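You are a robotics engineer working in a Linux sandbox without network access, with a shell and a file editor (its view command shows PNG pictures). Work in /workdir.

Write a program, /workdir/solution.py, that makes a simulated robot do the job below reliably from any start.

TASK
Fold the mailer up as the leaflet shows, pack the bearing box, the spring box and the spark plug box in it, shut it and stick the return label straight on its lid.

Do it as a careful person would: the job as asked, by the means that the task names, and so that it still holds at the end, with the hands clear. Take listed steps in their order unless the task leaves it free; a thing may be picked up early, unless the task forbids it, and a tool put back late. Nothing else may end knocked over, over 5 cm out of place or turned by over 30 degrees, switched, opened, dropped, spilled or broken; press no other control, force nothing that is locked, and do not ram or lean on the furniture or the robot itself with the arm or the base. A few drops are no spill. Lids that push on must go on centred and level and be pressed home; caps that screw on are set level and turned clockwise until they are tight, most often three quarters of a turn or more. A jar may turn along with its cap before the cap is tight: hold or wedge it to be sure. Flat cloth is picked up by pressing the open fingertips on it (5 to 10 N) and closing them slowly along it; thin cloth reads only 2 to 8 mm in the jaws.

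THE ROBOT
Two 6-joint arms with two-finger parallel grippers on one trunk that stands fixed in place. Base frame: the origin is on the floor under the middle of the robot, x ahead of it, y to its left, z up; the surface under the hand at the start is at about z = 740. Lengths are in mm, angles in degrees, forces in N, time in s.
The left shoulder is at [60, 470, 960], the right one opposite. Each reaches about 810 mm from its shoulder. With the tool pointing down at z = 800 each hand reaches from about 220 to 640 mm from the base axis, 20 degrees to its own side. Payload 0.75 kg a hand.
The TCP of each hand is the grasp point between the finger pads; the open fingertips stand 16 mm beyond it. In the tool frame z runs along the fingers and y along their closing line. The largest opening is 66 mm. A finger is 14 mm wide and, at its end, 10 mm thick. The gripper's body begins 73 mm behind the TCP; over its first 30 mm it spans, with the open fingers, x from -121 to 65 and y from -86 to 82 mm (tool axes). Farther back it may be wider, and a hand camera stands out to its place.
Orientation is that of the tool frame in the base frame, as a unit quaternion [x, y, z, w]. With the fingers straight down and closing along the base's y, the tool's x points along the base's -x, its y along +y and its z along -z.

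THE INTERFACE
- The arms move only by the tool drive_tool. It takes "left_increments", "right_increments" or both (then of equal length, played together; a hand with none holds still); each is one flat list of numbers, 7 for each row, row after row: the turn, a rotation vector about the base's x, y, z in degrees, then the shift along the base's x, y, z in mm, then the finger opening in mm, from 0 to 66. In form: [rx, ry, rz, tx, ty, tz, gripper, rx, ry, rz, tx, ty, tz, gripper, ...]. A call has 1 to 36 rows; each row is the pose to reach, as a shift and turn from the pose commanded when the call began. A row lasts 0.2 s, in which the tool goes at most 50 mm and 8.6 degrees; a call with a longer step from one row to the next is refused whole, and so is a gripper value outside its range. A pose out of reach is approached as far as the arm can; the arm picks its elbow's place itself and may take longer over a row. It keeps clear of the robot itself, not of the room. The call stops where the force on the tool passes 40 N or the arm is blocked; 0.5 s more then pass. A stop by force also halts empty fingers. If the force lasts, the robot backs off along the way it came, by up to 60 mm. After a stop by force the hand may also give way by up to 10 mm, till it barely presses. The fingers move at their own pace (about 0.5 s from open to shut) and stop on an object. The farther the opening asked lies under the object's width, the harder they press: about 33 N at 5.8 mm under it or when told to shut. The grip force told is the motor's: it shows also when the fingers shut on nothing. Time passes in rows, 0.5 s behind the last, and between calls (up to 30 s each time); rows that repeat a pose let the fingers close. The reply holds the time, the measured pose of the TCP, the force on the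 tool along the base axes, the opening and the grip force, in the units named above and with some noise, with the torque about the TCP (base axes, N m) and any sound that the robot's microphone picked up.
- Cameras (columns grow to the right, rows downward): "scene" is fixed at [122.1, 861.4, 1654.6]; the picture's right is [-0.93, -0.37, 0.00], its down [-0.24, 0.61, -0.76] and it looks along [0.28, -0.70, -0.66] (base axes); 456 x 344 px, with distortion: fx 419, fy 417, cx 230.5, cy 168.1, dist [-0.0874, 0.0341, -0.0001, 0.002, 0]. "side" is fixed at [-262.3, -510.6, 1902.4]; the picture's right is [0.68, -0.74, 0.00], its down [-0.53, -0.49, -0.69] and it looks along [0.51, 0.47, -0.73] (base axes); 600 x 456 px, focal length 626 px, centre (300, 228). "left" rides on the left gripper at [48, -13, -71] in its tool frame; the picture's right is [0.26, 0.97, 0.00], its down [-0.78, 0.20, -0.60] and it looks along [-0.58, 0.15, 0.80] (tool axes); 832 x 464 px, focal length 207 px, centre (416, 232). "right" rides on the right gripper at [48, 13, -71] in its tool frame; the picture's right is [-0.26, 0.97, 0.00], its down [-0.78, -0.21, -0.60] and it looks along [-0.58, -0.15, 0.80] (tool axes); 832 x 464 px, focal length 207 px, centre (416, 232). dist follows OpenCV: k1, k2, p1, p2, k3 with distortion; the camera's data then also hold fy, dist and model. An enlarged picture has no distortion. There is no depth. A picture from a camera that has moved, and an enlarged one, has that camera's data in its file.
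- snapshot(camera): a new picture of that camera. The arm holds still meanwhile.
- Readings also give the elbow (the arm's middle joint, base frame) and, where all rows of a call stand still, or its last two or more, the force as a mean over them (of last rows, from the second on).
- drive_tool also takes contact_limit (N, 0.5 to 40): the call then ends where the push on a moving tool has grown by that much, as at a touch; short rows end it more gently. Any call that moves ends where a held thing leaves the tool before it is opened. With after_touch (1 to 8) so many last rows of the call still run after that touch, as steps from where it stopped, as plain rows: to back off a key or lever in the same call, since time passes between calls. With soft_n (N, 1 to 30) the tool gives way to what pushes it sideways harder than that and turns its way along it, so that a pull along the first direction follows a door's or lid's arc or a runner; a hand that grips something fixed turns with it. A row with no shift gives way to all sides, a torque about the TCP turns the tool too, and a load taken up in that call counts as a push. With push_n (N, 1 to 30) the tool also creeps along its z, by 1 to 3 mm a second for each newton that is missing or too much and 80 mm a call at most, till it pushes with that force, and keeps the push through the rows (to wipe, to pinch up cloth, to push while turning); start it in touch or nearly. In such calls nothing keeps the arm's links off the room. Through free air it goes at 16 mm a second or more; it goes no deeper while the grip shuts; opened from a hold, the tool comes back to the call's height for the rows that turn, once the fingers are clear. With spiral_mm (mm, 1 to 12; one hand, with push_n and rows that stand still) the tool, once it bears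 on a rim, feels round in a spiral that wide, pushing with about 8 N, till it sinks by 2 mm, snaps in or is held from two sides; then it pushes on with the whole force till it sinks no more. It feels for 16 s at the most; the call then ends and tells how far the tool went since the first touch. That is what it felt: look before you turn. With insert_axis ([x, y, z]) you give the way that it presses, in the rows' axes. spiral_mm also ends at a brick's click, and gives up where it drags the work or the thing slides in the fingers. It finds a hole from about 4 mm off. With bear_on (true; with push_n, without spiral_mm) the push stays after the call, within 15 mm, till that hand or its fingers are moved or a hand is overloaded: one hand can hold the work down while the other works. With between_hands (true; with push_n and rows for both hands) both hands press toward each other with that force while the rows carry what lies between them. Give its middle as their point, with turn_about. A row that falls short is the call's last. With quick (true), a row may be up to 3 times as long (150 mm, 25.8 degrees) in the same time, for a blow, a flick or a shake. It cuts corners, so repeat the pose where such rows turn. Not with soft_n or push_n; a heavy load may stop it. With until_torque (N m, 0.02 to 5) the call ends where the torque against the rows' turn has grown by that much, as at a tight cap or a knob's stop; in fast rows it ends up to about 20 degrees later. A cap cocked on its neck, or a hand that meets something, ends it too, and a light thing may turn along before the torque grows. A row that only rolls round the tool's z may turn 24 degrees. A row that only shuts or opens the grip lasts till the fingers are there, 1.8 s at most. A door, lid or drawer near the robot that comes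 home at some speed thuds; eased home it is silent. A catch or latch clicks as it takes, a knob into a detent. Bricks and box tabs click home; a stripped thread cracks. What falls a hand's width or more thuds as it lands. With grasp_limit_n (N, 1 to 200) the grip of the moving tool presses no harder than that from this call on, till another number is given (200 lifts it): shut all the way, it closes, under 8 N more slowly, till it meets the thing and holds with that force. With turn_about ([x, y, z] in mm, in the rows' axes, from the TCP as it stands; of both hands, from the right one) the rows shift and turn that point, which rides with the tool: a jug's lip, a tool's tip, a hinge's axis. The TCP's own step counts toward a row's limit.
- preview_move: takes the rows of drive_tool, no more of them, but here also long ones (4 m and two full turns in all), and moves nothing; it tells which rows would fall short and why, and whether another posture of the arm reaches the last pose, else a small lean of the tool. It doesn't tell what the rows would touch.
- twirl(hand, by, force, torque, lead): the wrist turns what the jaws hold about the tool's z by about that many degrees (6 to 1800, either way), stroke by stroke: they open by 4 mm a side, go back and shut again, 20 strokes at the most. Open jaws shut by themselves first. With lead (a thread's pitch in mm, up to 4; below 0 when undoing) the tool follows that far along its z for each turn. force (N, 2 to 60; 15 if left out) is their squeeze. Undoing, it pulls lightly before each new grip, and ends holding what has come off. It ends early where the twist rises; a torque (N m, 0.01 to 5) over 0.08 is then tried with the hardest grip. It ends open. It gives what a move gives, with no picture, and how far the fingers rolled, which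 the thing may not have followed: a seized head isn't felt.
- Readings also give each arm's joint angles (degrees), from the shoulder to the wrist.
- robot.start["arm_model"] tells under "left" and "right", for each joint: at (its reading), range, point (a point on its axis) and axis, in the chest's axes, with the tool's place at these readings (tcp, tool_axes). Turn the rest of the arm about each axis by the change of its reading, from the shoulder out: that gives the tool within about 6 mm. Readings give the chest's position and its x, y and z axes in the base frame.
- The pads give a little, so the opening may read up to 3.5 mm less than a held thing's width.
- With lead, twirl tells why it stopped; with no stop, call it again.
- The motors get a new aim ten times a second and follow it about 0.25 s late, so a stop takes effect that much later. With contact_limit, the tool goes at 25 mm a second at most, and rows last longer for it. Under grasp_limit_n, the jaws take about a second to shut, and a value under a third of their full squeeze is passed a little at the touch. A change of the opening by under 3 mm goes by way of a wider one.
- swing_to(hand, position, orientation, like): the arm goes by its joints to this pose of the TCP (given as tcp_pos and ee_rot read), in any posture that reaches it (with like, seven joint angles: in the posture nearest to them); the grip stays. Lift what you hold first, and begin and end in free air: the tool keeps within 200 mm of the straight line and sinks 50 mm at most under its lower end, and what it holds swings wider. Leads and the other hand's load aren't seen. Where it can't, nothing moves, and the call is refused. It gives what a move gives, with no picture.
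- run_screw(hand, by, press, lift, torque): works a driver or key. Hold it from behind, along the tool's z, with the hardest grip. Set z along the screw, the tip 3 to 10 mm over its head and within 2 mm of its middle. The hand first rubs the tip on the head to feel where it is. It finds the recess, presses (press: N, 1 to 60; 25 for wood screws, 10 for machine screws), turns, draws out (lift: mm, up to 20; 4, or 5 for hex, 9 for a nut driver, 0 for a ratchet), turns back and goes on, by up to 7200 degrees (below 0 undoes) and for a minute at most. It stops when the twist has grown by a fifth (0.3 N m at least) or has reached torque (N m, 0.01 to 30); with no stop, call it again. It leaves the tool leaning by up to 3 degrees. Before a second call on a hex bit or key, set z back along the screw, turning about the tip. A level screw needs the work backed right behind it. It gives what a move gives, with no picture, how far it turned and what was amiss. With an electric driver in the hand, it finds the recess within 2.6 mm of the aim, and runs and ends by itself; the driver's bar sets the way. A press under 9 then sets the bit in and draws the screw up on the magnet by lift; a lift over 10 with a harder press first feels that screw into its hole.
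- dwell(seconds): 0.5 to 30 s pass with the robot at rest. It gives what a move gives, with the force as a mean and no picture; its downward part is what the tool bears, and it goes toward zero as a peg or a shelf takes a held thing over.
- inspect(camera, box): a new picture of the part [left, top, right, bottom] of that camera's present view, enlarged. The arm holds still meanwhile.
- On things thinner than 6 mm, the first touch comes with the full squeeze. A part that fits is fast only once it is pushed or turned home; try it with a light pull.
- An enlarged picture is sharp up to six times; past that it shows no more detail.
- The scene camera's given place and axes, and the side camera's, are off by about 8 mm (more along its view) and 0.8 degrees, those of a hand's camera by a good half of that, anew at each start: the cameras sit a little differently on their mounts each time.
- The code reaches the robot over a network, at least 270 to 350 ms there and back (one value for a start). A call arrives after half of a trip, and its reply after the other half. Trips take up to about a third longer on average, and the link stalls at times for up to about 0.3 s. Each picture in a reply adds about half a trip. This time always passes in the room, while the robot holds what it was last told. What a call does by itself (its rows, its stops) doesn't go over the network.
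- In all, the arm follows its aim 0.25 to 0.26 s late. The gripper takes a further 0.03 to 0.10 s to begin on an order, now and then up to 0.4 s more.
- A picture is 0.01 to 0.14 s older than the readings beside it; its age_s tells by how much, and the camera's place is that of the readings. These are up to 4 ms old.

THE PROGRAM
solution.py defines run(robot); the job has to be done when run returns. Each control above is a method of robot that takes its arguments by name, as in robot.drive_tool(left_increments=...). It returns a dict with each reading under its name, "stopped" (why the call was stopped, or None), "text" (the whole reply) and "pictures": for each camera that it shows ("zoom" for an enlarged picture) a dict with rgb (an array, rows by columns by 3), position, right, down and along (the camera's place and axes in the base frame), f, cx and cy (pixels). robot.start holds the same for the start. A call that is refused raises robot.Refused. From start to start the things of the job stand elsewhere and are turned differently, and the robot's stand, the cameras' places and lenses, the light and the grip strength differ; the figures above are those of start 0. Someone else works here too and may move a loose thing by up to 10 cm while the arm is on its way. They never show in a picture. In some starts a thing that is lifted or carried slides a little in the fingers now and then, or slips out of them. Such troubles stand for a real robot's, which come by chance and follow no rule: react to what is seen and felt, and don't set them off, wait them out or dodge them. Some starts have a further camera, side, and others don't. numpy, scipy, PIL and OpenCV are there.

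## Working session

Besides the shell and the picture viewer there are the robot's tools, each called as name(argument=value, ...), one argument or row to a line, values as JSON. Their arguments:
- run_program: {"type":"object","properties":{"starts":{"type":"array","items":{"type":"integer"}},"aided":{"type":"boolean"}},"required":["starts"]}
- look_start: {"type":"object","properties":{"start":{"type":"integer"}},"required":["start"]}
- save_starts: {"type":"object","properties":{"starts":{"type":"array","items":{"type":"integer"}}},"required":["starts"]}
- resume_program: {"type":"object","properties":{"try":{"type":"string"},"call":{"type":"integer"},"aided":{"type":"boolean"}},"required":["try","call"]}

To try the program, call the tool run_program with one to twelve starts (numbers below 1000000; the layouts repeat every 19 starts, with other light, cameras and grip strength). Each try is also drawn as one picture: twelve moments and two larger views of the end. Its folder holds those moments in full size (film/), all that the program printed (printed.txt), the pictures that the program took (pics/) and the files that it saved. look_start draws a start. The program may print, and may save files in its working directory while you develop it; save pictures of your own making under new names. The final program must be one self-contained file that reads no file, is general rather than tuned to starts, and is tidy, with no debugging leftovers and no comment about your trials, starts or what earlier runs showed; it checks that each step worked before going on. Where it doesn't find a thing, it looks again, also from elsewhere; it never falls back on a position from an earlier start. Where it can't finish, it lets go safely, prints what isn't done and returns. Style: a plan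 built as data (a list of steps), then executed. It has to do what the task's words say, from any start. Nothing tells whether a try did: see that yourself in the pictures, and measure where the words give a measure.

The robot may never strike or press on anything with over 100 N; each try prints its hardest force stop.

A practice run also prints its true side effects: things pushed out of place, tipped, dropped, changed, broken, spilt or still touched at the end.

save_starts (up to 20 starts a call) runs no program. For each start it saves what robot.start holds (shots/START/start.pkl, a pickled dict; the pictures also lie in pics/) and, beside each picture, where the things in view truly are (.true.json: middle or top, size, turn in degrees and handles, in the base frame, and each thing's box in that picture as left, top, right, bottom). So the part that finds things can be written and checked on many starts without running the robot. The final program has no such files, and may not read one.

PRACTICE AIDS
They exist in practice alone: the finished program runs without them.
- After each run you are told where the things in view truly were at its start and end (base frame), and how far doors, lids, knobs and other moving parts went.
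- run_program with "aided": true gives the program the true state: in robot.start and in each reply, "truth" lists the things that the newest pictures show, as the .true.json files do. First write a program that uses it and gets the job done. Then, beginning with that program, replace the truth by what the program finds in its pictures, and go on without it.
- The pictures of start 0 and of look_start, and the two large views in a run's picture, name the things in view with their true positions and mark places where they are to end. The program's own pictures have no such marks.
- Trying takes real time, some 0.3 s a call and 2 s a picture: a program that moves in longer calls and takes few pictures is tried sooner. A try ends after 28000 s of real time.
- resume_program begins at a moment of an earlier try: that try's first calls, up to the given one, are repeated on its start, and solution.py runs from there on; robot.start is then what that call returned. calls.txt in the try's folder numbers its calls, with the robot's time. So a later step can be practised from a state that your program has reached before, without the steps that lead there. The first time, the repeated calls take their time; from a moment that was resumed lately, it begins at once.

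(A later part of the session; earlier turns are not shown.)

```bash
cd /workdir; cat s/d_fold.py
```

```text
# ---------------------------------------------------------------- folding

PRESS, CLAMP_PRESS = 26.0, 15.0
FLAP_ROOM = block((-265, 265), (-62, 74), [20])
EAR_ROOM = np.vstack([block((-288, 288), (-60, 105), [20]), block((-264, 264), (-135, 150), [20])])
DRAG_SPOTS = [(name.format(hand), (s * x, y), bonus) for hand, s in SIDE.items() for name, x, y, bonus in (
    ('{} inner', 203, 0, 25), ('{} inner', 200, 38, 0), ('{} outer', 135, 30, 0), ('{} wing', 118, 183, 0),
    ('{} front ear', 126, -84, 0), ('front', 45, -88, 0), ('tuck', 45, 258, 0))]


def along(a, points):
    """Linear interpolation in a table of {angle: value}."""
    return vec([np.interp(a, list(points), column) for column in np.array([vec(v) for v in points.values()]).T])


class Flap:
    """A flap on a level hinge, as the flank of the shut fingers lifts it by its edge.

    panel: where the edge is; hinge: a point on the hinge; way: where the flap points when flat;
    reach: from there to the edge; stiff: the force that bends it; tilt: {angle: the hand's lean};
    camera: the side that the camera is on.
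    """

    def __init__(self, panel, hinge, way, reach, stiff, tilt, camera):
        self.panel, self.hinge, self.way, self.reach = panel, vec(*hinge, CARD / 2), way, reach
        self.stiff, self.tilt, self.camera = stiff, tilt, camera

    def angle(self, angles):
        """How far round the hinge the edge has come."""
        R, t = fold_up(angles)[self.panel]
        edge = R @ (self.hinge + self.way * self.reach) + t - self.hinge
        return np.degrees(np.arctan2(edge[2], edge @ self.way))

    def key(self, a, depth=0, gap=0, rise=0, squeeze=0, bend=0, down=0, rows=2, swing=False):
        """The edge lies `depth` up the flank; once the flap leans over, the fingertip bears on its face."""
        out, round_ = self.way * cosd(a) + Z * sind(a), Z * cosd(a) - self.way * sind(a)
        R = aim(lean(*along(a, self.tilt)), self.camera)
        flank = -np.sign(R[:, 1] @ self.way)
        over = (R[:, 1] * flank * FLANK - R[:, 2]) @ round_ < 0
        r, depth = (self.reach - depth, 0) if over else (self.reach, depth)
        return Key(self.hinge + out * r - round_ * CARD / 2 + self.way * gap + Z * rise, R, 0,
                   (round_ * bend - out * squeeze) * self.stiff - Z * down, rows,
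                   (0, flank * (FINGER + FLANK * depth), -depth), swing)


LID_FLAP = Flap('left wing', (-113, 56.5), Y, 158, 1.8, {0: (-4, -8), 25: (-13, 0), 50: (-20, 12), 80: (-26, 14)}, -X + Y * 0.3)
FRONT_FLAP = Flap('front', (88, -56.5), -Y, 63, 4.5, {0: (0, 10), 34: (3, 8), 60: (9, 5), 100: (18, -5)}, X)
FRONT_WALL = Flap('front', (45, -56.5), -Y, 63, 4.5,
                  {45: (-10, 3), 75: (-15, 0), 100: (-15, -11), 125: (-15, -24), 151: (-20, -32)}, -X)
SIDE_FLAP = {hand: Flap(f'{hand} inner', (s * 169.7, -2), s * X, 63.3, 2.5, {0: (-s * 9, 0), 52: (-s * 7, 0)}, Y)
             for hand, s in SIDE.items()}


class Holding(Watching):
    """One hand keeps the mailer in place while the other works. A hold is (hand, the way to hold, its details)."""

    def press(self, hand, spot, tilt, camera):
        """Press the blank to the table at this spot."""
        body, p = lean(*tilt), vec(*spot, CARD + 1.5)
        R = aim(body, camera)
        return [Key((SIDE[hand] * 190, -25, 110), R, 0, swing=True), Key(p + body * 80 + Z * 8), Key(p + Z * 8),
                Key(p, rows=2), Key(p, push=-Z * PRESS, rows=3)]

    def clamp(self, hand, x=42, tilt=36):
        """Take the front wall in the jaws and press the tray to the table with it."""
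        s = SIDE[hand]
        body = lean(s * tilt, 0)
        p, R = vec(s * x, -56.5, 45), aim(body, -s * X)
        return [Key((s * 190, -100, 150), R, 44, swing=True), Key(p + body * 70 - Y * 44), Key(p + body * 50 - Y * 4),
                Key(p - Y * 4), Key(p, grip=0, rows=5), Key(rows=2), Key(push=-Z * CLAMP_PRESS, rows=3)]

    def steady(self, hand):
        """Press on top of a side wall, clear of the lid and its wing."""
        s = SIDE[hand]
        p, R = vec(s * 103, 0, 67.5), aim(lean(s * 38, 0), -s * X)
        return [Key(p + (s * 90, -20, 80), R, 0, swing=True), Key(p + (s * 8, 0, 25)), Key(p + Z * 3, rows=3),
                Key(p, push=(-s * 4, 0, -24), rows=4)]

    def let_go(self):
        if not self.held:
            return
        (hand, how, *_), self.held = self.held, None
        s, (p, R) = SIDE[hand], self.where(hand)
        if how == 'clamp':
            keys = [Key(rows=3), Key(grip=24, rows=3), Key(p - R[:, 2] * 50, rows=4), Key(p - R[:, 2] * 70 - Y * 44),
                    Key((s * 190, -100, 150))]
        else:
            keys = [Key(rows=2), Key(p + Z * 12, rows=2), Key(p + Z * 12 - R[:, 2] * 80), Key((s * 190, -25, 140))]
        self.go(**{hand: keys})

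    def secure(self, hold):
        """Have the mailer held this way or not at all, and know where it is."""
        if hold != self.held:
            self.let_go()
        if not self.fresh:
            self.look()
        if hold != self.held:
            (hand, how, *details), before = hold, self.mailer
            self.held = hold
            self.go(**{hand: getattr(self, how)(hand, *details)})
            self.look()
            if np.linalg.norm(self.mailer.origin - before.origin) > 10 or abs(wrap(self.mailer.yaw - before.yaw)) > 6:
                raise Failed('the mailer has moved')
            if how == 'clamp' and self.m.opening(hand) > 8:
                raise Failed('the front wall is not between the jaws')

    def both(self, hand, keys, inward=0):
        """Play these keys while the holding hand takes up their sideways push."""
        press = Z * self.m.arms[OTHER[hand]].push[2] + inward
        self.go(**{hand: keys, OTHER[hand]: [Key(push=press - k.push * (0.8, 0.8, 0), rows=k.rows) for k in keys]})


class Sliding(Holding):
    """Moving the blank over the table."""

    def station(self, stage):
        """Where the mailer is to lie at a stage of the work: within reach, and clear of the leaflet and the feeder."""
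        x, y, yaw = (355, 50, -69) if stage in ('back', 'front') else (370, 20, -92)
        while stage == 'back' and x > 280 and self.leaflet.into(Frame(x, y, yaw).out(PANELS['tuck'][3]))[:, 1].max() > -18:
            x -= 5
        needed, feeder = filled([EAR_ROOM if stage == 'ears' else FLAP_ROOM]), [self.label.out(part) for part in FEEDER]
        while y < 130 and distance(Frame(x, y, yaw).out(needed), feeder) < 8:
            y += 5
        return Frame(x, y, yaw)

    def glide(self, goal, part, steps):
        """The blank's places on this part of the way to the goal, as it turns about its middle."""
        a, b, spin = self.mailer.moved(y=50), goal.moved(y=50), wrap(goal.yaw - self.mailer.yaw)
        return [Frame(*(a.origin + (b.origin - a.origin) * t)[:2], a.yaw + spin * t).moved(y=-50)
                for t in np.linspace(0, part, steps)]

    def standing(self, height=12):
        """The panels that stand this high over the table, as convex bodies."""
        slabs = [np.vstack([outline - Z * CARD / 2, outline + Z * CARD / 2]) @ R.T + t
                 for outline, (R, t) in zip(OUTLINES, fold_up(self.angles).values())]
        return [slab for slab in slabs if slab[:, 2].max() > height]

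    def drag_spot(self, hand, places):
        """The path of the flat spot farthest to this hand's side that it can follow along these places, and its axes."""
        placed, out = fold_up(self.angles), -SIDE[hand]
        paths = [(np.array([place.out((*spot, CARD + 3.5)) for place in places]), bonus) for name, spot, bonus in DRAG_SPOTS
                 if (placed[name][0] @ (*spot, 0) + placed[name][1])[2] < 4]
        standing = self.standing()
        for path, _ in sorted(paths, key=lambda option: -min(out * option[0][:, 1]) - option[1])[:6]:
            marks = [(path[i] + Z * z, places[i]) for i, z in ((0, 90), (0, 0), (len(path) // 2, 0), (-1, 0), (-1, 90))]
            for tilt, camera in (((0, 25), -X), ((0, 25), X), ((-22, 0), -out * Y), ((-18, 0), out * Y),
                                 ((14, 20), -X), ((26, 24), -X - out * Y / 2), ((-6, 3), -X)):
                R = aim(lean(tilt[0], out * tilt[1]), camera)
                if (all(self.room(hand, p, R, 0, map(place.out, standing)) > 6 for p, place in marks)
                        and self.m.can(hand, WORLD, [Key(marks[0][0], R, swing=True), *(Key(p) for p, _ in marks)])):
                    return path, R
        return None

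    def drag(self, goal):
        """Slide the blank under two fingertips, as far toward the goal as they can take it in one go."""
        spin, shift = abs(wrap(goal.yaw - self.mailer.yaw)), np.linalg.norm(goal.origin - self.mailer.origin)
        for part in min(1.15, 60 / (spin + 1)) * 0.8 ** np.arange(10):
            places = self.glide(goal, part, int(part * np.hypot(shift / 4.5, spin / 1.3)) + 3)
            left, right = (self.drag_spot(hand, places) for hand in HANDS)
            if left and right and min(left[0][:, 1] - right[0][:, 1]) > 215:
                break
        else:
            raise Failed('no two spots of the blank are in reach')
        keys = {}
        for hand, (path, R) in zip(HANDS, (left, right)):
            pulls = [Key(b, push=unit(b - a + 1e-6) * 6.6 - Z * 12, rows=1) for a, b in zip(path, path[1:])]
            keys[hand] = [Key(path[0] + Z * 90, R, 0, swing=True), Key(path[0] + Z * 10, rows=4), Key(path[0], rows=2),
                          Key(path[0], push=-Z * 12, rows=3), *pulls, Key(push=pulls[-1].push, rows=2), Key(rows=3),
                          Key(path[-1] + Z * 90)]
        self.go(WORLD, **keys)
        self.mailer = self.glide(goal, part * 0.85, 2)[-1]

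    def lies_at(self, goal):
        miss = goal.origin - self.mailer.origin
        return abs(miss[0]) < 8 and abs(miss[1]) < 10 and abs(wrap(goal.yaw - self.mailer.yaw)) < 3.5

    def slide(self, stage):
        goal = self.station(stage)
        for _ in range(12):
            if self.lies_at(goal):
                return
            self.drag(goal)
            self.look()
        raise Failed('the blank does not slide into place')

    def carry(self, stage):
        """Move the tray by the wall that is in the jaws."""
        goal, hand = self.station(stage), self.held[0]
        for _ in range(3):
            if self.lies_at(goal):
                return
            p, R = self.where(hand)
            rows = int(max(np.linalg.norm(goal.out(p) - self.mailer.out(p)) / 8, abs(wrap(goal.yaw - self.mailer.yaw)) / 2)) + 3
            self.go(**{hand: [Key(p + Z, rows=3)]})
            self.go(goal, **{hand: [Key(p + Z, R, rows=rows), Key(p, rows=2), Key(push=-Z * CLAMP_PRESS, rows=3)]})
            self.mailer = goal
            self.look()
        raise Failed('the tray does not slide into place')


class Folding(Sliding):
    """Making a tray of the blank."""

    def nick(self, hand, flap, squeeze, angle):
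        """Slide the fingertip along the table up to the edge and lift it by friction, so that it stays a little up."""
        self.go(**{hand: [flap.key(0, gap=8, rise=90, rows=None, swing=True), flap.key(0, gap=8, rise=8, rows=None),
                          flap.key(0, gap=6, rise=2), flap.key(0, gap=5, down=3)]})
        self.both(hand, [flap.key(0, squeeze=squeeze / 2, down=3, rows=3), flap.key(0, squeeze=squeeze, down=2, rows=2),
                         flap.key(0, squeeze=squeeze)]
                  + [flap.key(a, squeeze=squeeze, bend=min(a / 14, 1)) for a in angle * vec(0.08, 0.18, 0.32, 0.5, 0.75, 1)]
                  + [flap.key(angle * 0.7, squeeze=squeeze * 0.7, bend=0.6), flap.key(angle * 0.45, squeeze=0.5),
                     flap.key(angle * 0.45, gap=12), flap.key(angle * 0.45, gap=15, rise=50, rows=3)])

    def reach_behind(self, hand, flap, depth):
        """Bring the fingertip down behind the raised edge; tells the flap's angle."""
        rest = flap.angle(self.angles)
        self.go(**{hand: [flap.key(rest, depth, gap=14, rise=60, rows=None, swing=True), flap.key(rest, depth, gap=12, rows=None)]})
        return rest

    def ease(self, hand, flap, start, end, depth):
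        """Let the flap come back to rest against the finger, and leave it."""
        self.both(hand, [flap.key(a, depth, rows=1) for a in np.linspace(start, end, int((start - end) / 9) + 2)[1:]]
                  + [flap.key(end, depth, gap=12), flap.key(end, depth, gap=15, rise=depth + 35)])

    def lift(self, hand, flap, angle, depth, squeeze, seconds):
        """Bend a nicked flap on to this angle and keep it there a while."""
        depth = min(depth, flap.reach * sind(flap.angle(self.angles)) - 1.5)
        start = self.reach_behind(hand, flap, depth)
        self.both(hand, [flap.key(start, depth, squeeze=squeeze / 2, rows=3)]
                  + [flap.key(a, depth, squeeze=squeeze * np.interp(a, (35, 75), (1, 0)), bend=min((a - start) / 25, 1))
                     for a in np.linspace(start, angle, int((angle - start) / 11) + 2)[1:]])
        self.m.wait(seconds)
        self.ease(hand, flap, angle, angle * 0.42, depth)

    def bear(self, panel, angles, spot, R, gap=0, force=2, rows=2, beside=()):
        """The shut fingers bear on the outer face of a panel, or of those beside it, with their tips at this spot."""
        placed = fold_up(angles)
        Rf, tf = placed[panel]
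        p, normal = Rf @ vec(*spot, 0) + tf, Rf[:, 2]
        off = stand_off(p, R, np.vstack([FACES[name] @ placed[name][0].T + placed[name][1] for name in (panel, *beside)]), -normal)
        return Key(p - normal * (off + gap), R, 0, normal * (0 if gap else force), rows)

    def set_back_wall(self):
        """Bend the back wall far over, so that it springs back to upright."""
        def key(a, bend=1, **how):
            x, y, bent, force, *tilt = along(a, {90: (-114, 198, 8, 2, -32, 22), 105: (-104, 176, 7, 2.5, -40, 24),
                                                 120: (-88, 148, 5, 3, -44, 26), 134: (-72, 112, 0, 5, -38, 24),
                                                 140: (-70, 109, 0, 5.5, -34, 20), 144: (-70, 109, 0, 10 + 2 * self.tries, -33, 19)})
            push = self.bear('back', {'back': a, 'lid': bent * bend}, (x, y), aim(lean(*tilt), LID_FLAP.camera),
                             force=force, beside=['lid', 'left wing'], **how)
            push.push -= Z * bend * np.interp(a, (110, 144), (0, 4))
            return push
        rest = min(self.reach_behind('left', LID_FLAP, 13), 80)
        self.both('left', [LID_FLAP.key(a, 13, squeeze=np.interp(a, (35, 75), (1, 0)), bend=(a - rest) / (85 - rest))
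                           for a in np.linspace(rest, 85, 7)] + [key(a) for a in (92, 100, 107, 114, 120, 125, 130, 134, 140, 144)])
        self.m.wait(15)
        end = key(82, 0, gap=12)
        self.go(left=[key(a, 0, gap=1, rows=1) for a in np.linspace(142, 88, 11)] + [end, Key(end.p + (-90, 0, 30))])

    def set_front_wall(self):
        rest = self.reach_behind('left', FRONT_WALL, 10)
        self.both('left', [FRONT_WALL.key(a, 10, bend=np.interp(a, (rest, 100, 140, 151), (0.1, 1, 1, 1.7)),
                                          squeeze=np.interp(a, (40, 80), (0.5, 0))) for a in np.linspace(rest, 151, 12)])
        self.m.wait(15)
        self.ease('left', FRONT_WALL, 151, 80, 10)

    def push_over(self, hand, key, start, angle, seconds=15):
        """Push a small flap from its angle far over, keep it there and let it come back to square."""
        out, first, last = X * SIDE[hand], key(start, gap=10), key(80, gap=12)
        self.go(**{hand: [Key(first.p + out * 50 + Z * 80, first.R, 0, swing=True), Key(first.p + out * 8 + Z * 22), first]
                   + [key(a) for a in np.linspace(start, angle, 12)]})
        self.m.wait(seconds)
        self.go(**{hand: [key(a, gap=2, rows=1) for a in np.linspace(angle, 85, 8)] + [last, Key(last.p + out * 25 + Z * 22), Key(last.p + out * 60 + Z * 70)]})

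    def fold_ear(self, hand, wall, angle=155, seconds=15):
        s, w, ear = SIDE[hand], 1 if wall == 'back' else -1, f'{hand} {wall} ear'
        poses = {'front': {0: (-1, 47, 50), 80: (-12, 48, 3), 155: (0, 43, 21)},
                 'back': {0: (0, 42, -60), 80: (-20, 42, 6), 155: (-21, 37, -3)}}[wall]

        def key(a, **how):
            return self.bear(ear, {**self.angles, ear: a}, (s * (138 - w * 4), w * 74), slant(*along(a, poses), s), **how)
        self.push_over(hand, key, self.angles[ear], angle, seconds)

    def nudge_back_wall(self, hand):
        """Folding the ears has pushed the back wall out: stand it up again."""
        s = SIDE[hand]

        def key(a, **how):
            return self.bear(f'{hand} wing', {'back': a, 'lid': 3}, (s * 122, 178), slant(9, 20, 5, s), force=1, **how)
        start, end = key(min(66, self.angles['back'] - 4), gap=8), key(82, gap=8, rows=4)
        self.go(**{hand: [Key(start.p + (s * 90, 0, 30), start.R, 0, swing=True), start] + [key(a) for a in (72, 80, 88, 93, 93)]
                   + [end, Key(end.p + (s * 90, 0, 30))]})

    def side_key(self, hand, outer, top, inner, reach, tilt, grip=0, force=0, squeeze=0, gap=0, rows=2):
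        """The inner finger bears on the inner wall, its tip `reach` from that wall's hinge."""
        s, total = SIDE[hand], outer + top + inner
        Rf, tf = fold_up({f'{hand} outer': outer, f'{hand} top': top, f'{hand} inner': inner})[f'{hand} inner']
        R = turn(Y * s * tilt) @ aim(lean(0, -12), polar(90 - s * np.interp(total, (45, 70, 210, 240), (0, 15, 15, 0))))
        depth = 60 - reach if total + tilt < 105 else 0
        flank = (FINGER + FLANK * depth) * np.interp(total + tilt, (170, 190), (1, 0))
        p = Rf @ vec(s * (173.1 + reach + depth), -4, 0) + tf + X * s * gap
        return Key(p, R, grip, Rf[:, 2] * force - Rf[:, 0] * s * squeeze, rows,
                   (0, -s * np.sign(R[0, 1]) * (grip / 2 + flank), -depth))

    def side_path(self, hand, table):
        return [self.side_key(hand, *row) for (a, _), (b, n) in zip(table, table[1:])
                for row in np.linspace(a, b, n + 1)[1:]]

    def raise_side(self, hand):
        """Stand the side flap up by its edge, and let it spring back part of the way."""
        outer, curl = self.angles[f'{hand} outer'], self.angles[f'{hand} inner']
        start = self.side_key(hand, outer, curl, curl, 50, 4, gap=12, rows=None)
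        self.go(**{hand: [Key(start.p + Z * 80, start.R, 0, at=start.at, swing=True), start]})
        rising = [((2, 12, 26, 50, 6, 0, 2, 5), 4), ((13, 13, 28, 50, 10, 0, 2, 3), 3), ((45, 15, 32, 50, 16, 0, 2, 1), 4),
                  ((88, 17, 36, 52, 16, 0, 2, 0), 6)]
        self.both(hand, self.side_path(hand, [((outer, curl, curl, 50, 4, 0, 0, 0), 0), ((outer, curl, curl, 50, 4, 0, 0, 6), 2),
                                              *(row for row in rising if row[0][0] > outer - 10)]))
        self.m.wait(4)
        end = self.side_key(hand, 44, 8, 20, 50, 16, gap=14)
        self.both(hand, self.side_path(hand, [rising[-1], ((44, 8, 20, 50, 16, 0, 0, 0), 8)]) + [end, Key(end.p + Z * 40, at=end.at)])

    def roll_side(self, hand):
        """Roll the side over the ears. The push begins close to the narrow top, so that the hinge under it creases first."""
        s, outer, curl = SIDE[hand], self.angles[f'{hand} outer'], self.angles[f'{hand} inner']
        top, inner = curl * 0.7, curl * 1.3
        start = self.side_key(hand, outer, top, inner, 12, 9, 56)
        self.go(**{hand: [Key(start.p + (s * 14, 0, 70), start.R, 56, at=start.at, swing=True), Key(start.p + (s * 10, 0, 8), at=start.at)]})
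        path = [((outer, top, inner, 12, 9, 56, 0, 0), 0), ((outer, top, inner, 12, 9, 56, 3, 0), 3),
                ((90, top + 8, inner + 4, 12, 14, 56, 6, -1), 6), ((91, 64, inner + 8, 12, 14, 56, 11, -2), 5),
                ((91, 97, min(inner + 8, 56), 13, 8, 56, 12, -2), 5)]
        self.both(hand, self.side_path(hand, path))
        self.m.wait(4)
        self.go(**{hand: self.side_path(hand, [path[-1], ((90, 96, 54, 32, 4, 44, 5, 0), 4), ((90, 90, 68, 45, -2, 30, 4, 0), 3)])})
        self.lock_side(hand)

    def lock_side(self, hand):
        """Pinch the double wall and rock the jaws, which draws the inner wall down, till its tabs click home."""
        s = SIDE[hand]

        def key(tilt, grip, rows):
            return Key((s * 99, -5, 36), turn(Y * s * tilt) @ aim(lean(0, -12), Y), grip, rows=rows, at=(0, 0, -14))
        for tilt in (9, 11, 13):
            self.go(**{hand: [key(tilt, 24, 3), key(tilt, 0, 5), key(tilt, 0, 1), key(-4 - tilt, 0, 7), key(-4 - tilt, 0, 2)]})
            if 'click' in self.m.heard:
                break
        self.go(**{hand: [key(0, 12, 3), key(0, 30, 3)]})
        self.seat_side(hand)

    def seat_side(self, hand):
        """Press on the fold till the tabs are home."""
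        s = SIDE[hand]
        p, R = vec(s * 99, -6, 67.5), aim(lean(0, -12), Y)
        self.go(**{hand: [Key(p + (s, 0, 22), R), Key(p + Z * 15, grip=0, rows=4), Key(p + Z * 3, rows=3), Key(p, push=-Z * 28, rows=6),
                          Key(push=-Z * 28, rows=6), Key(p + Z * 2, rows=3), Key(p + (s * 20, 0, 50))]})
```

```bash
cd /workdir; for d in runs/073_*; do echo "#### $d"; sed -n '/^== 33/,/^== 35/p' $d/log.txt | cut -c1-200 | grep -v "F[0-9]*$XX_never" ; sed -n '/^== 33/,/^== 35/p' $d/log.txt | cut -c1-130 | grep -E "r\[1[01][0-9]|look|stopped" | sed -e 's/lo=90 li=90 lfe=90 lbe=90//' ; done | grep -v "^==" | awk '!s[$0]++' | head -170
```

```text
#### runs/073_start38
    look[132, 133]  [365.   18.8 -91.1] front=89 back=89 lid=2 lo=90 li=90 lfe=90 lbe=90 lw=93 ro=90 ri=90 rfe=90 rbe=90 rw=94  ERR [-0.6 -0.6  0.2] rw=-4
    look[134, 135]  [365.9  17.8 -91. ] front=88 back=89 lid=2 lo=90 li=90 lfe=90 lbe=90 lw=93 ro=90 ri=90 rfe=90 rbe=90 rw=94  ERR [ 0.5 -1.7  0.1] rw=-4 lid=3
      t1586 stopped in row 21 (left hand): the held thing left the tool; the commanded pose is now the measured one
      t1588 stopped (left hand): the held thing left the tool; the commanded pose is now the measured one
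    look[136, 137]  [366.1  19.2 -90.1] front=88 back=90 lid=3 tuck=51 lo=90 li=90 lfe=90 lbe=90 lw=93 ro=90 ri=90 rfe=90 rbe=90 rw=94  ERR [ 0.8 -1.8  0.3] rw=-4
      t1630 stopped in row 26 (left hand): the held thing left the tool; the commanded pose is now the measured one
    look[138, 139]  [366.   19.1 -90.1] front=88 back=91 lid=90 tuck=85 lo=90 li=90 lfe=90 lbe=90 lw=93 ro=90 ri=90 rfe=90 rbe=90 rw=94  ERR [ 0.5 -1.9  0.4] rw=-4
    look[132, 133]  [365.   18.8 -91.1] front=89 back=89 lid=2  lw=93 ro=90 ri=90 rfe=90 rbe=90 rw=94  ER
        t1565 r[103,-1,66] e[0,-1,-2] F24
    look[134, 135]  [365.9  17.8 -91. ] front=88 back=89 lid=2  lw=93 ro=90 ri=90 rfe=90 rbe=90 rw=94  ER
    look[136, 137]  [366.1  19.2 -90.1] front=88 back=90 lid=3 tuck=51  lw=93 ro=90 ri=90 rfe=90 rbe=90 r
        t1635 l[48,-30,84] e[2,1,1] g37 F5 r[104,-5,64] e[0,-2,-3] F21
        t1639 l[42,-55,62] e[0,1,0] g66 F20 r[104,-4,64] e[0,-1,-3] F8
        t1657 l[43,-55,123] e[1,1,0] g66 F4 r[104,-4,64] e[0,-1,-3] F16
    look[138, 139]  [366.   19.1 -90.1] front=88 back=91 lid=90 tuck=85  lw=93 ro=90 ri=90 rfe=90 rbe=90 
#### runs/073_start41
    look[139, 140]  [370.8  68.4 -92.3] front=90 back=91 lo=90 li=90 lfe=90 lbe=90 lw=91 ro=90 ri=90 rfe=90 rbe=90 rw=95  ERR [-0.5  0.3  0. ] 
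    look[141, 142]  [371.4  68.  -92.3] front=90 back=91 lo=90 li=90 lfe=90 lbe=90 lw=91 ro=90 ri=90 rfe=90 rbe=90 rw=95  ERR [-0.2 -0.5  0.1] 
      t1647 stopped in row 30 (left hand): the held thing left the tool; the commanded pose is now the measured one
    look[143, 144]  [371.4  68.5 -92.5] front=89 back=91 lid=2 tuck=50 lo=90 li=90 lfe=90 lbe=90 lw=91 ro=90 ri=90 rfe=90 rbe=90 rw=95  ERR [-0.2 -0.4 -0.1] 
      t1691 stopped in row 30 (left hand): the held thing left the tool; the commanded pose is now the measured one
    look[145, 146]  [369.8  69.2 -91.9] front=88 back=92 lid=91 tuck=85 lo=90 li=90 lfe=90 lbe=90 lw=91 ro=90 ri=90 rfe=90 rbe=90 rw=95  ERR [-0.7 -0.5  0.5] 
    look[139, 140]  [370.8  68.4 -92.3] front=90 back=91  lw=91 ro=90 ri=90 rfe=90 rbe=90 rw=95  ERR [-0.
        t1625 r[104,-2,64] e[1,-2,-3] F22
    look[141, 142]  [371.4  68.  -92.3] front=90 back=91  lw=91 ro=90 ri=90 rfe=90 rbe=90 rw=95  ERR [-0.
    look[143, 144]  [371.4  68.5 -92.5] front=89 back=91 lid=2 tuck=50  lw=91 ro=90 ri=90 rfe=90 rbe=90 r
        t1695 l[49,-28,89] e[2,3,7] g36 F6 r[104,-2,63] e[1,-2,-4] F17
        t1699 l[43,-54,63] e[1,2,2] g66 F22 r[105,-2,62] e[2,-2,-5] F7
        t1717 l[42,-56,123] e[0,1,0] g66 F4 r[107,2,61] e[4,2,-6] F14
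    look[145, 146]  [369.8  69.2 -91.9] front=88 back=92 lid=91 tuck=85  lw=91 ro=90 ri=90 rfe=90 rbe=90 
#### runs/073_start43
    look[142, 143]  [368.4  20.  -93.2] front=91 back=91 lo=90 li=90 lfe=90 lbe=90 lw=93 ro=90 ri=90 rfe=90 rbe=90 rw=97  ERR [ 0.5 -1.   0.1] 
    look[144, 145]  [370.1  19.  -93.1] front=90 back=91 lo=90 li=90 lfe=90 lbe=90 lw=93 ro=90 ri=90 rfe=90 rbe=90 rw=97  ERR [ 2.1 -2.2  0.2] 
      t1722 stopped in row 18 (left hand): the held thing left the tool; the commanded pose is now the measured one
    look[146, 147]  [375.6  21.  -92.2] front=90 back=91 lid=2 tuck=50 lo=90 li=90 lfe=90 lbe=90 lw=93 ro=90 ri=90 rfe=90 rbe=90 rw=98  ERR [ 1.8 -1.9  0.1] 
    look[148, 149]  [375.3  21.2 -92.1] front=89 back=91 lid=90 tuck=90 lo=90 li=90 lfe=90 lbe=90 lw=93 ro=90 ri=90 rfe=90 rbe=90 rw=98  ERR [ 2.1 -1.8 -0.1] 
    look[142, 143]  [368.4  20.  -93.2] front=91 back=91  lw=93 ro=90 ri=90 rfe=90 rbe=90 rw=97  ERR [ 0.
        t1702 r[105,-2,65] e[2,-2,-3] F22
    look[144, 145]  [370.1  19.  -93.1] front=90 back=91  lw=93 ro=90 ri=90 rfe=90 rbe=90 rw=97  ERR [ 2.
    look[146, 147]  [375.6  21.  -92.2] front=90 back=91 lid=2 tuck=50  lw=93 ro=90 ri=90 rfe=90 rbe=90 r
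        t1770 l[48,-29,89] e[2,2,7] g38 F9 r[105,-11,63] e[1,-2,-4] F17
        t1774 l[42,-55,61] e[0,1,-1] g66 F19 r[105,-11,63] e[1,-2,-4] F6
        t1792 l[42,-55,122] e[0,1,-1] g66 F4 r[106,-10,63] e[2,-1,-4] F14
    look[148, 149]  [375.3  21.2 -92.1] front=89 back=91 lid=90 tuck=90  lw=93 ro=90 ri=90 rfe=90 rbe=90 
#### runs/073_start44
    look[132, 133]  [368.7  78.9 -92.1] front=91 back=91 lo=90 li=90 lfe=90 lbe=90 lw=92 ro=90 ri=90 rfe=90 rbe=90 rw=96  ERR [-0.7 -0.   0.1] rw=-4
    look[134, 135]  [369.4  78.4 -92.2] front=90 back=91 lo=90 li=90 lfe=90 lbe=90 lw=92 ro=90 ri=90 rfe=90 rbe=90 rw=96  ERR [ 0.1 -0.7 -0.2] rw=-4
      t1574 stopped in row 18 (left hand): the held thing left the tool; the commanded pose is now the measured one
      t1581 stopped in row 14 (left hand): the held thing left the tool; the commanded pose is now the measured one
      t1592 stopped in row 1 (left hand): the held thing left the tool; the commanded pose is now the measured one
    look[136, 137]  [370.4  79.6 -92.5] front=90 back=91 lid=2 tuck=50 lo=90 li=90 lfe=90 lbe=90 lw=92 ro=90 ri=90 rfe=90 rbe=90 rw=96  ERR [-0.3 -0.5  0.1] rw=-3
      t1627 stopped in row 26 (left hand): the held thing left the tool; the commanded pose is now the measured one
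    look[138, 139]  [370.5  80.3 -92.1] front=88 back=91 lid=92 tuck=85 lo=90 li=90 lfe=90 lbe=90 lw=92 ro=90 ri=90 rfe=90 rbe=90 rw=96  ERR [-0.  -0.7 -0.1] rw=-3 tuck=-4
    look[132, 133]  [368.7  78.9 -92.1] front=91 back=91  lw=92 ro=90 ri=90 rfe=90 rbe=90 rw=96  ERR [-0.
        t1554 r[104,-1,64] e[1,-1,-3] F23
    look[134, 135]  [369.4  78.4 -92.2] front=90 back=91  lw=92 ro=90 ri=90 rfe=90 rbe=90 rw=96  ERR [ 0.
    look[136, 137]  [370.4  79.6 -92.5] front=90 back=91 lid=2 tuck=50  lw=92 ro=90 ri=90 rfe=90 rbe=90 r
        t1633 l[49,-31,85] e[2,0,2] g35 F8 r[106,-3,62] e[2,-2,-5] F19
        t1637 l[42,-55,61] e[0,1,-1] g66 F19 r[107,-2,62] e[3,-1,-6] F6
        t1655 l[42,-55,127] e[0,1,4] g66 F4 r[111,-11,47] e[7,-10,-21] F3
    look[138, 139]  [370.5  80.3 -92.1] front=88 back=91 lid=92 tuck=85  lw=92 ro=90 ri=90 rfe=90 rbe=90 
#### runs/073_start46
    look[125, 126]  [362.8  20.7 -92.2] front=91 back=91 lo=90 li=90 lfe=90 lbe=90 lw=93 ro=90 ri=90 rfe=90 rbe=90 rw=97  ERR [-1.1 -0.7 -0.1] 
    look[127, 128]  [363.9  20.3 -92.1] front=90 back=91 lo=90 li=90 lfe=90 lbe=90 lw=93 ro=90 ri=90 rfe=90 rbe=90 rw=97  ERR [ 0.1 -1.1 -0. ] 
      t1520 stopped in row 3 (left hand): the held thing left the tool; the commanded pose is now the measured one
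      t1523 stopped in row 3 (left hand): the held thing left the tool; the commanded pose is now the measured one
    look[129, 130]  [370.6  22.5 -91.1] front=90 back=91 lid=2 tuck=51 lo=90 li=90 lfe=90 lbe=90 lw=93 ro=90 ri=90 rfe=90 rbe=90 rw=96  ERR [ 0.  -1.2 -0.3] 
    look[131, 132]  [389.9  17.  -92. ] front=90 back=93 lid=54 tuck=43 lo=90 li=90 lfe=90 lbe=90 lw=94 ro=90 ri=90 rfe=90 rbe=90 rw=96  ERR [-0.6 -1.7  0.1] 
    look[133, 134]  [400.3  17.5 -90.8] front=91 back=92 lid=54 tuck=42 lo=90 li=90 lfe=90 lbe=90 lw=95 ro=90 ri=90 rfe=90 rbe=90 rw=96  ERR [-0.3 -1.5  0. ] 
    look[135, 136]  [412.5  15.1 -87.4] front=91 back=92 lid=54 tuck=42 lo=90 li=90 lfe=90 lbe=90 lw=95 ro=90 ri=90 rfe=90 rbe=90 rw=96  ERR [-0.3 -1.8  0.1] 
    look[137, 138]  [424.3  12.  -82.9] front=91 back=92 lid=54 tuck=42 lo=90 li=90 lfe=90 lbe=90 lw=95 ro=90 ri=90 rfe=90 rbe=90 rw=96  ERR [ 0.  -1.6  0.1] 
    look[125, 126]  [362.8  20.7 -92.2] front=91 back=91  lw=93 ro=90 ri=90 rfe=90 rbe=90 rw=97  ERR [-1.
        t1490 r[106,-2,61] e[3,-2,-7] F17
    look[127, 128]  [363.9  20.3 -92.1] front=90 back=91  lw=93 ro=90 ri=90 rfe=90 rbe=90 rw=97  ERR [ 0.
    look[129, 130]  [370.6  22.5 -91.1] front=90 back=91 lid=2 tuck=51  lw=93 ro=90 ri=90 rfe=90 rbe=90 r
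        t1559 l[46,-27,84] e[0,3,2] g38 F5 r[114,-29,37] e[9,-19,-31] F2
        t1563 l[43,-54,67] e[1,2,5] g66 F22 r[114,-15,44] e[9,-5,-23] F4
        t1581 l[41,-55,123] e[-1,1,0] g66 F4 r[111,-19,46] e[7,-10,-21] F2
    look[131, 132]  [389.9  17.  -92. ] front=90 back=93 lid=54 tuck=43  lw=94 ro=90 ri=90 rfe=90 rbe=90 
        t1610 l[45,-24,86] e[-2,7,3] g36 F4 r[108,-47,39] e[8,-19,-29] F1
        t1614 l[42,-54,66] e[0,2,5] g66 F23 r[109,-32,45] e[9,-4,-22] F4
        t1632 l[42,-55,122] e[0,1,-1] g66 F4 r[108,-39,46] e[7,-12,-21] F0
    look[133, 134]  [400.3  17.5 -90.8] front=91 back=92 lid=54 tuck=42  lw=95 ro=90 ri=90 rfe=90 rbe=90 
        t1660 l[45,-25,85] e[-2,5,3] g37 F4 r[107,-58,39] e[7,-18,-28] F3
        t1664 l[44,-55,67] e[2,1,5] g66 F20 r[108,-48,42] e[8,-8,-25] F5
        t1682 l[42,-55,124] e[0,2,1] g66 F4 r[107,-51,45] e[6,-11,-23] F1
    look[135, 136]  [412.5  15.1 -87.4] front=91 back=92 lid=54 tuck=42  lw=95 ro=90 ri=90 rfe=90 rbe=90 
        t1709 l[46,-24,85] e[0,6,2] g36 F4 r[100,-77,38] e[6,-19,-29] F1
        t1713 l[44,-55,66] e[2,2,5] g66 F22 r[103,-63,44] e[8,-5,-23] F3
        t1731 l[41,-54,124] e[-1,2,1] g66 F4 r[101,-69,47] e[6,-11,-21] F3
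    look[137, 138]  [424.3  12.  -82.9] front=91 back=92 lid=54 tuck=42  lw=95 ro=90 ri=90 rfe=90 rbe=90 
#### runs/073_start47
    look[130, 131]  [362.3  16.6 -90.6] front=89 back=90 lo=90 li=90 lfe=90 lbe=90 lw=93 ro=90 ri=90 rfe=90 rbe=90 rw=97  ERR [-0.8  0.7  0.2] 
    look[132, 133]  [363.4  15.6 -90.5] front=88 back=90 lo=90 li=90 lfe=90 lbe=90 lw=92 ro=90 ri=90 rfe=90 rbe=90 rw=97  ERR [ 0.1 -0.8  0.3] 
      t1542 stopped in row 30 (left hand): the held thing left the tool; the commanded pose is now the measured one
    look[134, 135]  [363.5  16.9 -90.4] front=88 back=90 lid=2 tuck=52 lo=90 li=90 lfe=90 lbe=90 lw=92 ro=90 ri=90 rfe=90 rbe=90 rw=97  ERR [-0.1 -0.6  0.2] 
      t1585 stopped in row 27 (left hand): the held thing left the tool; the commanded pose is now the measured one
    look[136, 137]  [363.5  17.4 -90.3] front=88 back=92 lid=90 tuck=86 lo=90 li=90 lfe=90 lbe=90 lw=92 ro=90 ri=90 rfe=90 rbe=90 rw=97  ERR [-0.4 -0.2  0.4] 
    look[130, 131]  [362.3  16.6 -90.6] front=89 back=90  lw=93 ro=90 ri=90 rfe=90 rbe=90 rw=97  ERR [-0.
        t1520 r[104,-3,62] e[1,-3,-5] F21
    look[132, 133]  [363.4  15.6 -90.5] front=88 back=90  lw=92 ro=90 ri=90 rfe=90 rbe=90 rw=97  ERR [ 0.
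    look[134, 135]  [363.5  16.9 -90.4] front=88 back=90 lid=2 tuck=52  lw=92 ro=90 ri=90 rfe=90 rbe=90 r
        t1591 l[50,-30,86] e[3,0,4] g40 F6 r[106,-5,61] e[2,-3,-6] F17
        t1595 l[42,-53,62] e[0,4,1] g66 F21 r[105,-4,61] e[2,-3,-7] F8
        t1613 l[41,-55,121] e[-1,2,-2] g66 F5 r[108,-10,49] e[4,-9,-18] F3
    look[136, 137]  [363.5  17.4 -90.3] front=88 back=92 lid=90 tuck=86  lw=92 ro=90 ri=90 rfe=90 rbe=90 
#### runs/073_start50
    look[139, 140]  [365.9  17.3 -91.1] front=88 back=91 lo=90 li=90 lfe=90 lbe=90 lw=93 ro=90 ri=90 rfe=90 rbe=90 rw=92  ERR [-0.4 -0.   0.1] 
    look[141, 142]  [366.7  16.5 -91.4] front=90 back=91 lo=90 li=90 lfe=90 lbe=90 lw=93 ro=90 ri=90 rfe=90 rbe=90 rw=92  ERR [ 0.1 -1.1  0. ] 
      t1654 stopped in row 28 (left hand): the held thing left the tool; the commanded pose is now the measured one
    look[143, 144]  [366.6  17.  -91.3] front=90 back=91 tuck=52 lo=90 li=90 lfe=90 lbe=90 lw=92 ro=90 ri=90 rfe=90 rbe=90 rw=92  ERR [ 0.1 -1.  -0.1] 
    look[145, 146]  [366.1  17.5 -91.1] front=87 back=92 lid=91 tuck=86 lo=90 li=90 lfe=90 lbe=90 lw=92 ro=90 ri=90 rfe=90 rbe=90 rw=92  ERR [-0.1 -1.   0.3] 
    look[139, 140]  [365.9  17.3 -91.1] front=88 back=91  lw=93 ro=90 ri=90 rfe=90 rbe=90 rw=92  ERR [-0.
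        t1632 r[104,-2,64] e[1,-2,-4] F20
    look[141, 142]  [366.7  16.5 -91.4] front=90 back=91  lw=93 ro=90 ri=90 rfe=90 rbe=90 rw=92  ERR [ 0.
    look[143, 144]  [366.6  17.  -91.3] front=90 back=91 tuck=52  lw=92 ro=90 ri=90 rfe=90 rbe=90 rw=92  
        t1698 l[48,-28,89] e[2,2,7] g38 F7 r[105,-3,62] e[2,-3,-5] F19
        t1702 l[42,-55,63] e[0,2,1] g66 F18 r[104,-3,62] e[1,-2,-5] F7
        t1720 l[42,-55,122] e[0,1,-1] g66 F3 r[105,-2,62] e[2,-1,-5] F13
    look[145, 146]  [366.1  17.5 -91.1] front=87 back=92 lid=91 tuck=86  lw=92 ro=90 ri=90 rfe=90 rbe=90 
#### runs/073_start52
    look[146, 147]  [367.6  23.1 -91.8] front=90 back=91 lo=90 li=90 lfe=90 lbe=90 lw=95 ro=90 ri=90 rfe=90 rbe=90 rw=96  ERR [ 0.1 -0.4  0. ] rw=-4
    look[148, 149]  [368.3  22.5 -91.9] front=90 back=91 lo=90 li=90 lfe=90 lbe=90 lw=95 ro=90 ri=90 rfe=90 rbe=90 rw=97  ERR [ 0.9 -1.  -0.1] 
      t1746 stopped in row 18 (left hand): the held thing left the tool; the commanded pose is now the measured one
      t1760 stopped in row 3 (left hand): the held thing left the tool; the commanded pose is now the measured one
    look[150, 151]  [369.4  23.6 -92.1] front=90 back=91 lid=3 tuck=50 lo=90 li=90 lfe=90 lbe=90 lw=95 ro=90 ri=90 rfe=90 rbe=90 rw=98  ERR [ 0.8 -0.7 -0.1] 
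      t1796 stopped in row 27 (left hand): the held thing left the tool; the commanded pose is now the measured one
    look[152, 153]  [369.2  23.5 -92. ] front=89 back=91 lid=91 tuck=84 lo=90 li=90 lfe=90 lbe=90 lw=95 ro=90 ri=90 rfe=90 rbe=90 rw=98  ERR [ 0.8 -0.8  0. ] 
    look[146, 147]  [367.6  23.1 -91.8] front=90 back=91  lw=95 ro=90 ri=90 rfe=90 rbe=90 rw=96  ERR [ 0.
        t1725 r[104,-2,65] e[1,-2,-3] F22
    look[148, 149]  [368.3  22.5 -91.9] front=90 back=91  lw=95 ro=90 ri=90 rfe=90 rbe=90 rw=97  ERR [ 0.
    look[150, 151]  [369.4  23.6 -92.1] front=90 back=91 lid=3 tuck=50  lw=95 ro=90 ri=90 rfe=90 rbe=90 r
        t1801 l[48,-29,88] e[2,2,6] g38 F7 r[105,-4,63] e[1,-2,-4] F18
        t1805 l[41,-56,61] e[-1,1,0] g66 F18 r[105,-1,64] e[1,0,-4] F6
        t1823 l[42,-56,123] e[0,1,0] g66 F4 r[107,-1,62] e[3,0,-5] F13
    look[152, 153]  [369.2  23.5 -92. ] front=89 back=91 lid=91 tuck=84  lw=95 ro=90 ri=90 rfe=90 rbe=90 
#### runs/073_start53
    look[141, 142]  [365.1  20.4 -92.8] front=91 back=90 lo=90 li=90 lfe=90 lbe=90 lw=90 ro=90 ri=90 rfe=90 rbe=90 rw=96  ERR [-0.1 -0.6 -0. ] 
    look[143, 144]  [365.3  20.  -92.9] front=91 back=90 lo=90 li=90 lfe=90 lbe=90 lw=90 ro=90 ri=90 rfe=90 rbe=90 rw=96  ERR [ 0.4 -1.2 -0.3] 
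      t1664 stopped in row 30 (left hand): the held thing left the tool; the commanded pose is now the measured one
    look[145, 146]  [365.3  20.5 -92.9] front=90 back=91 lid=2 tuck=51 lo=90 li=90 lfe=90 lbe=90 lw=90 ro=90 ri=90 rfe=90 rbe=90 rw=96  ERR [ 0.2 -1.1 -0.2] 
      t1708 stopped in row 27 (left hand): the held thing left the tool; the commanded pose is now the measured one
    look[147, 148]  [365.6  21.3 -92.8] front=90 back=90 lid=92 tuck=84 lo=90 li=90 lfe=90 lbe=90 lw=90 ro=90 ri=90 rfe=90 rbe=90 rw=96  ERR [-0.2 -1.2 -0. ] 
    look[141, 142]  [365.1  20.4 -92.8] front=91 back=90  lw=90 ro=90 ri=90 rfe=90 rbe=90 rw=96  ERR [-0.
        t1642 r[104,-2,64] e[1,-2,-4] F20
    look[143, 144]  [365.3  20.  -92.9] front=91 back=90  lw=90 ro=90 ri=90 rfe=90 rbe=90 rw=96  ERR [ 0.
    look[145, 146]  [365.3  20.5 -92.9] front=90 back=91 lid=2 tuck=51  lw=90 ro=90 ri=90 rfe=90 rbe=90 r
        t1713 l[48,-30,84] e[2,1,2] g36 F6 r[106,-3,61] e[3,-3,-6] F19
        t1717 l[42,-56,62] e[0,1,1] g66 F14 r[106,-3,61] e[3,-3,-6] F13
        t1735 l[41,-55,124] e[-1,1,1] g66 F4 r[106,-1,61] e[3,-2,-6] F12
    look[147, 148]  [365.6  21.3 -92.8] front=90 back=90 lid=92 tuck=84  lw=90 ro=90 ri=90 rfe=90 rbe=90 
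#### runs/073_start54
    look[144, 145]  [367.6  19.4 -91.9] front=90 back=90 lo=90 li=90 lfe=90 lbe=90 lw=92 ro=90 ri=90 rfe=90 rbe=90 rw=95  ERR [-0.6 -0.5 -0.2] rw=-3
    look[146, 147]  [369.   18.6 -92. ] front=90 back=90 lo=90 li=90 lfe=90 lbe=90 lw=93 ro=90 ri=90 rfe=90 rbe=90 rw=95  ERR [ 0.8 -1.8 -0.3] 
      t1694 stopped in row 28 (left hand): the held thing left the tool; the commanded pose is now the measured one
    look[148, 149]  [369.7  19.3 -92.1] front=90 back=90 lid=3 tuck=52 lo=90 li=90 lfe=90 lbe=90 lw=92 ro=90 ri=90 rfe=90 rbe=90 rw=95  ERR [ 1.  -2.  -0.3] 
      t1737 stopped in row 26 (left hand): the held thing left the tool; the commanded pose is now the measured one
    look[150, 151]  [370.   19.5 -91.9] front=90 back=89 lid=95 tuck=82 lo=90 li=90 lfe=90 lbe=90 lw=92 ro=90 ri=90 rfe=90 rbe=90 rw=95  ERR [ 0.6 -1.9 -0.1] tuck=-4
    look[144, 145]  [367.6  19.4 -91.9] front=90 back=90  lw=92 ro=90 ri=90 rfe=90 rbe=90 rw=95  ERR [-0.
        t1672 r[104,-2,66] e[1,-2,-2] F23
    look[146, 147]  [369.   18.6 -92. ] front=90 back=90  lw=93 ro=90 ri=90 rfe=90 rbe=90 rw=95  ERR [ 0.
    look[148, 149]  [369.7  19.3 -92.1] front=90 back=90 lid=3 tuck=52  lw=92 ro=90 ri=90 rfe=90 rbe=90 r
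        t1743 l[48,-30,85] e[2,1,3] g37 F5 r[104,-4,65] e[1,-2,-3] F18
        t1747 l[42,-54,62] e[0,2,1] g66 F18 r[103,-4,65] e[1,-2,-2] F10
        t1765 l[41,-55,123] e[-1,2,0] g66 F4 r[104,-2,64] e[1,0,-3] F14
    look[150, 151]  [370.   19.5 -91.9] front=90 back=89 lid=95 tuck=82  lw=92 ro=90 ri=90 rfe=90 rbe=90 
#### runs/073_start55
    look[126, 127]  [364.7  24.1 -91.5] front=90 back=91 lo=90 li=90 lfe=90 lbe=90 lw=91 ro=90 ri=90 rfe=90 rbe=90 rw=96  ERR [-0.4 -0.   0.1] 
    look[128, 129]  [365.1  23.7 -91.5] front=90 back=91 lo=90 li=90 lfe=90 lbe=90 lw=91 ro=90 ri=90 rfe=90 rbe=90 rw=96  ERR [-0.2 -0.2  0.2] 
```

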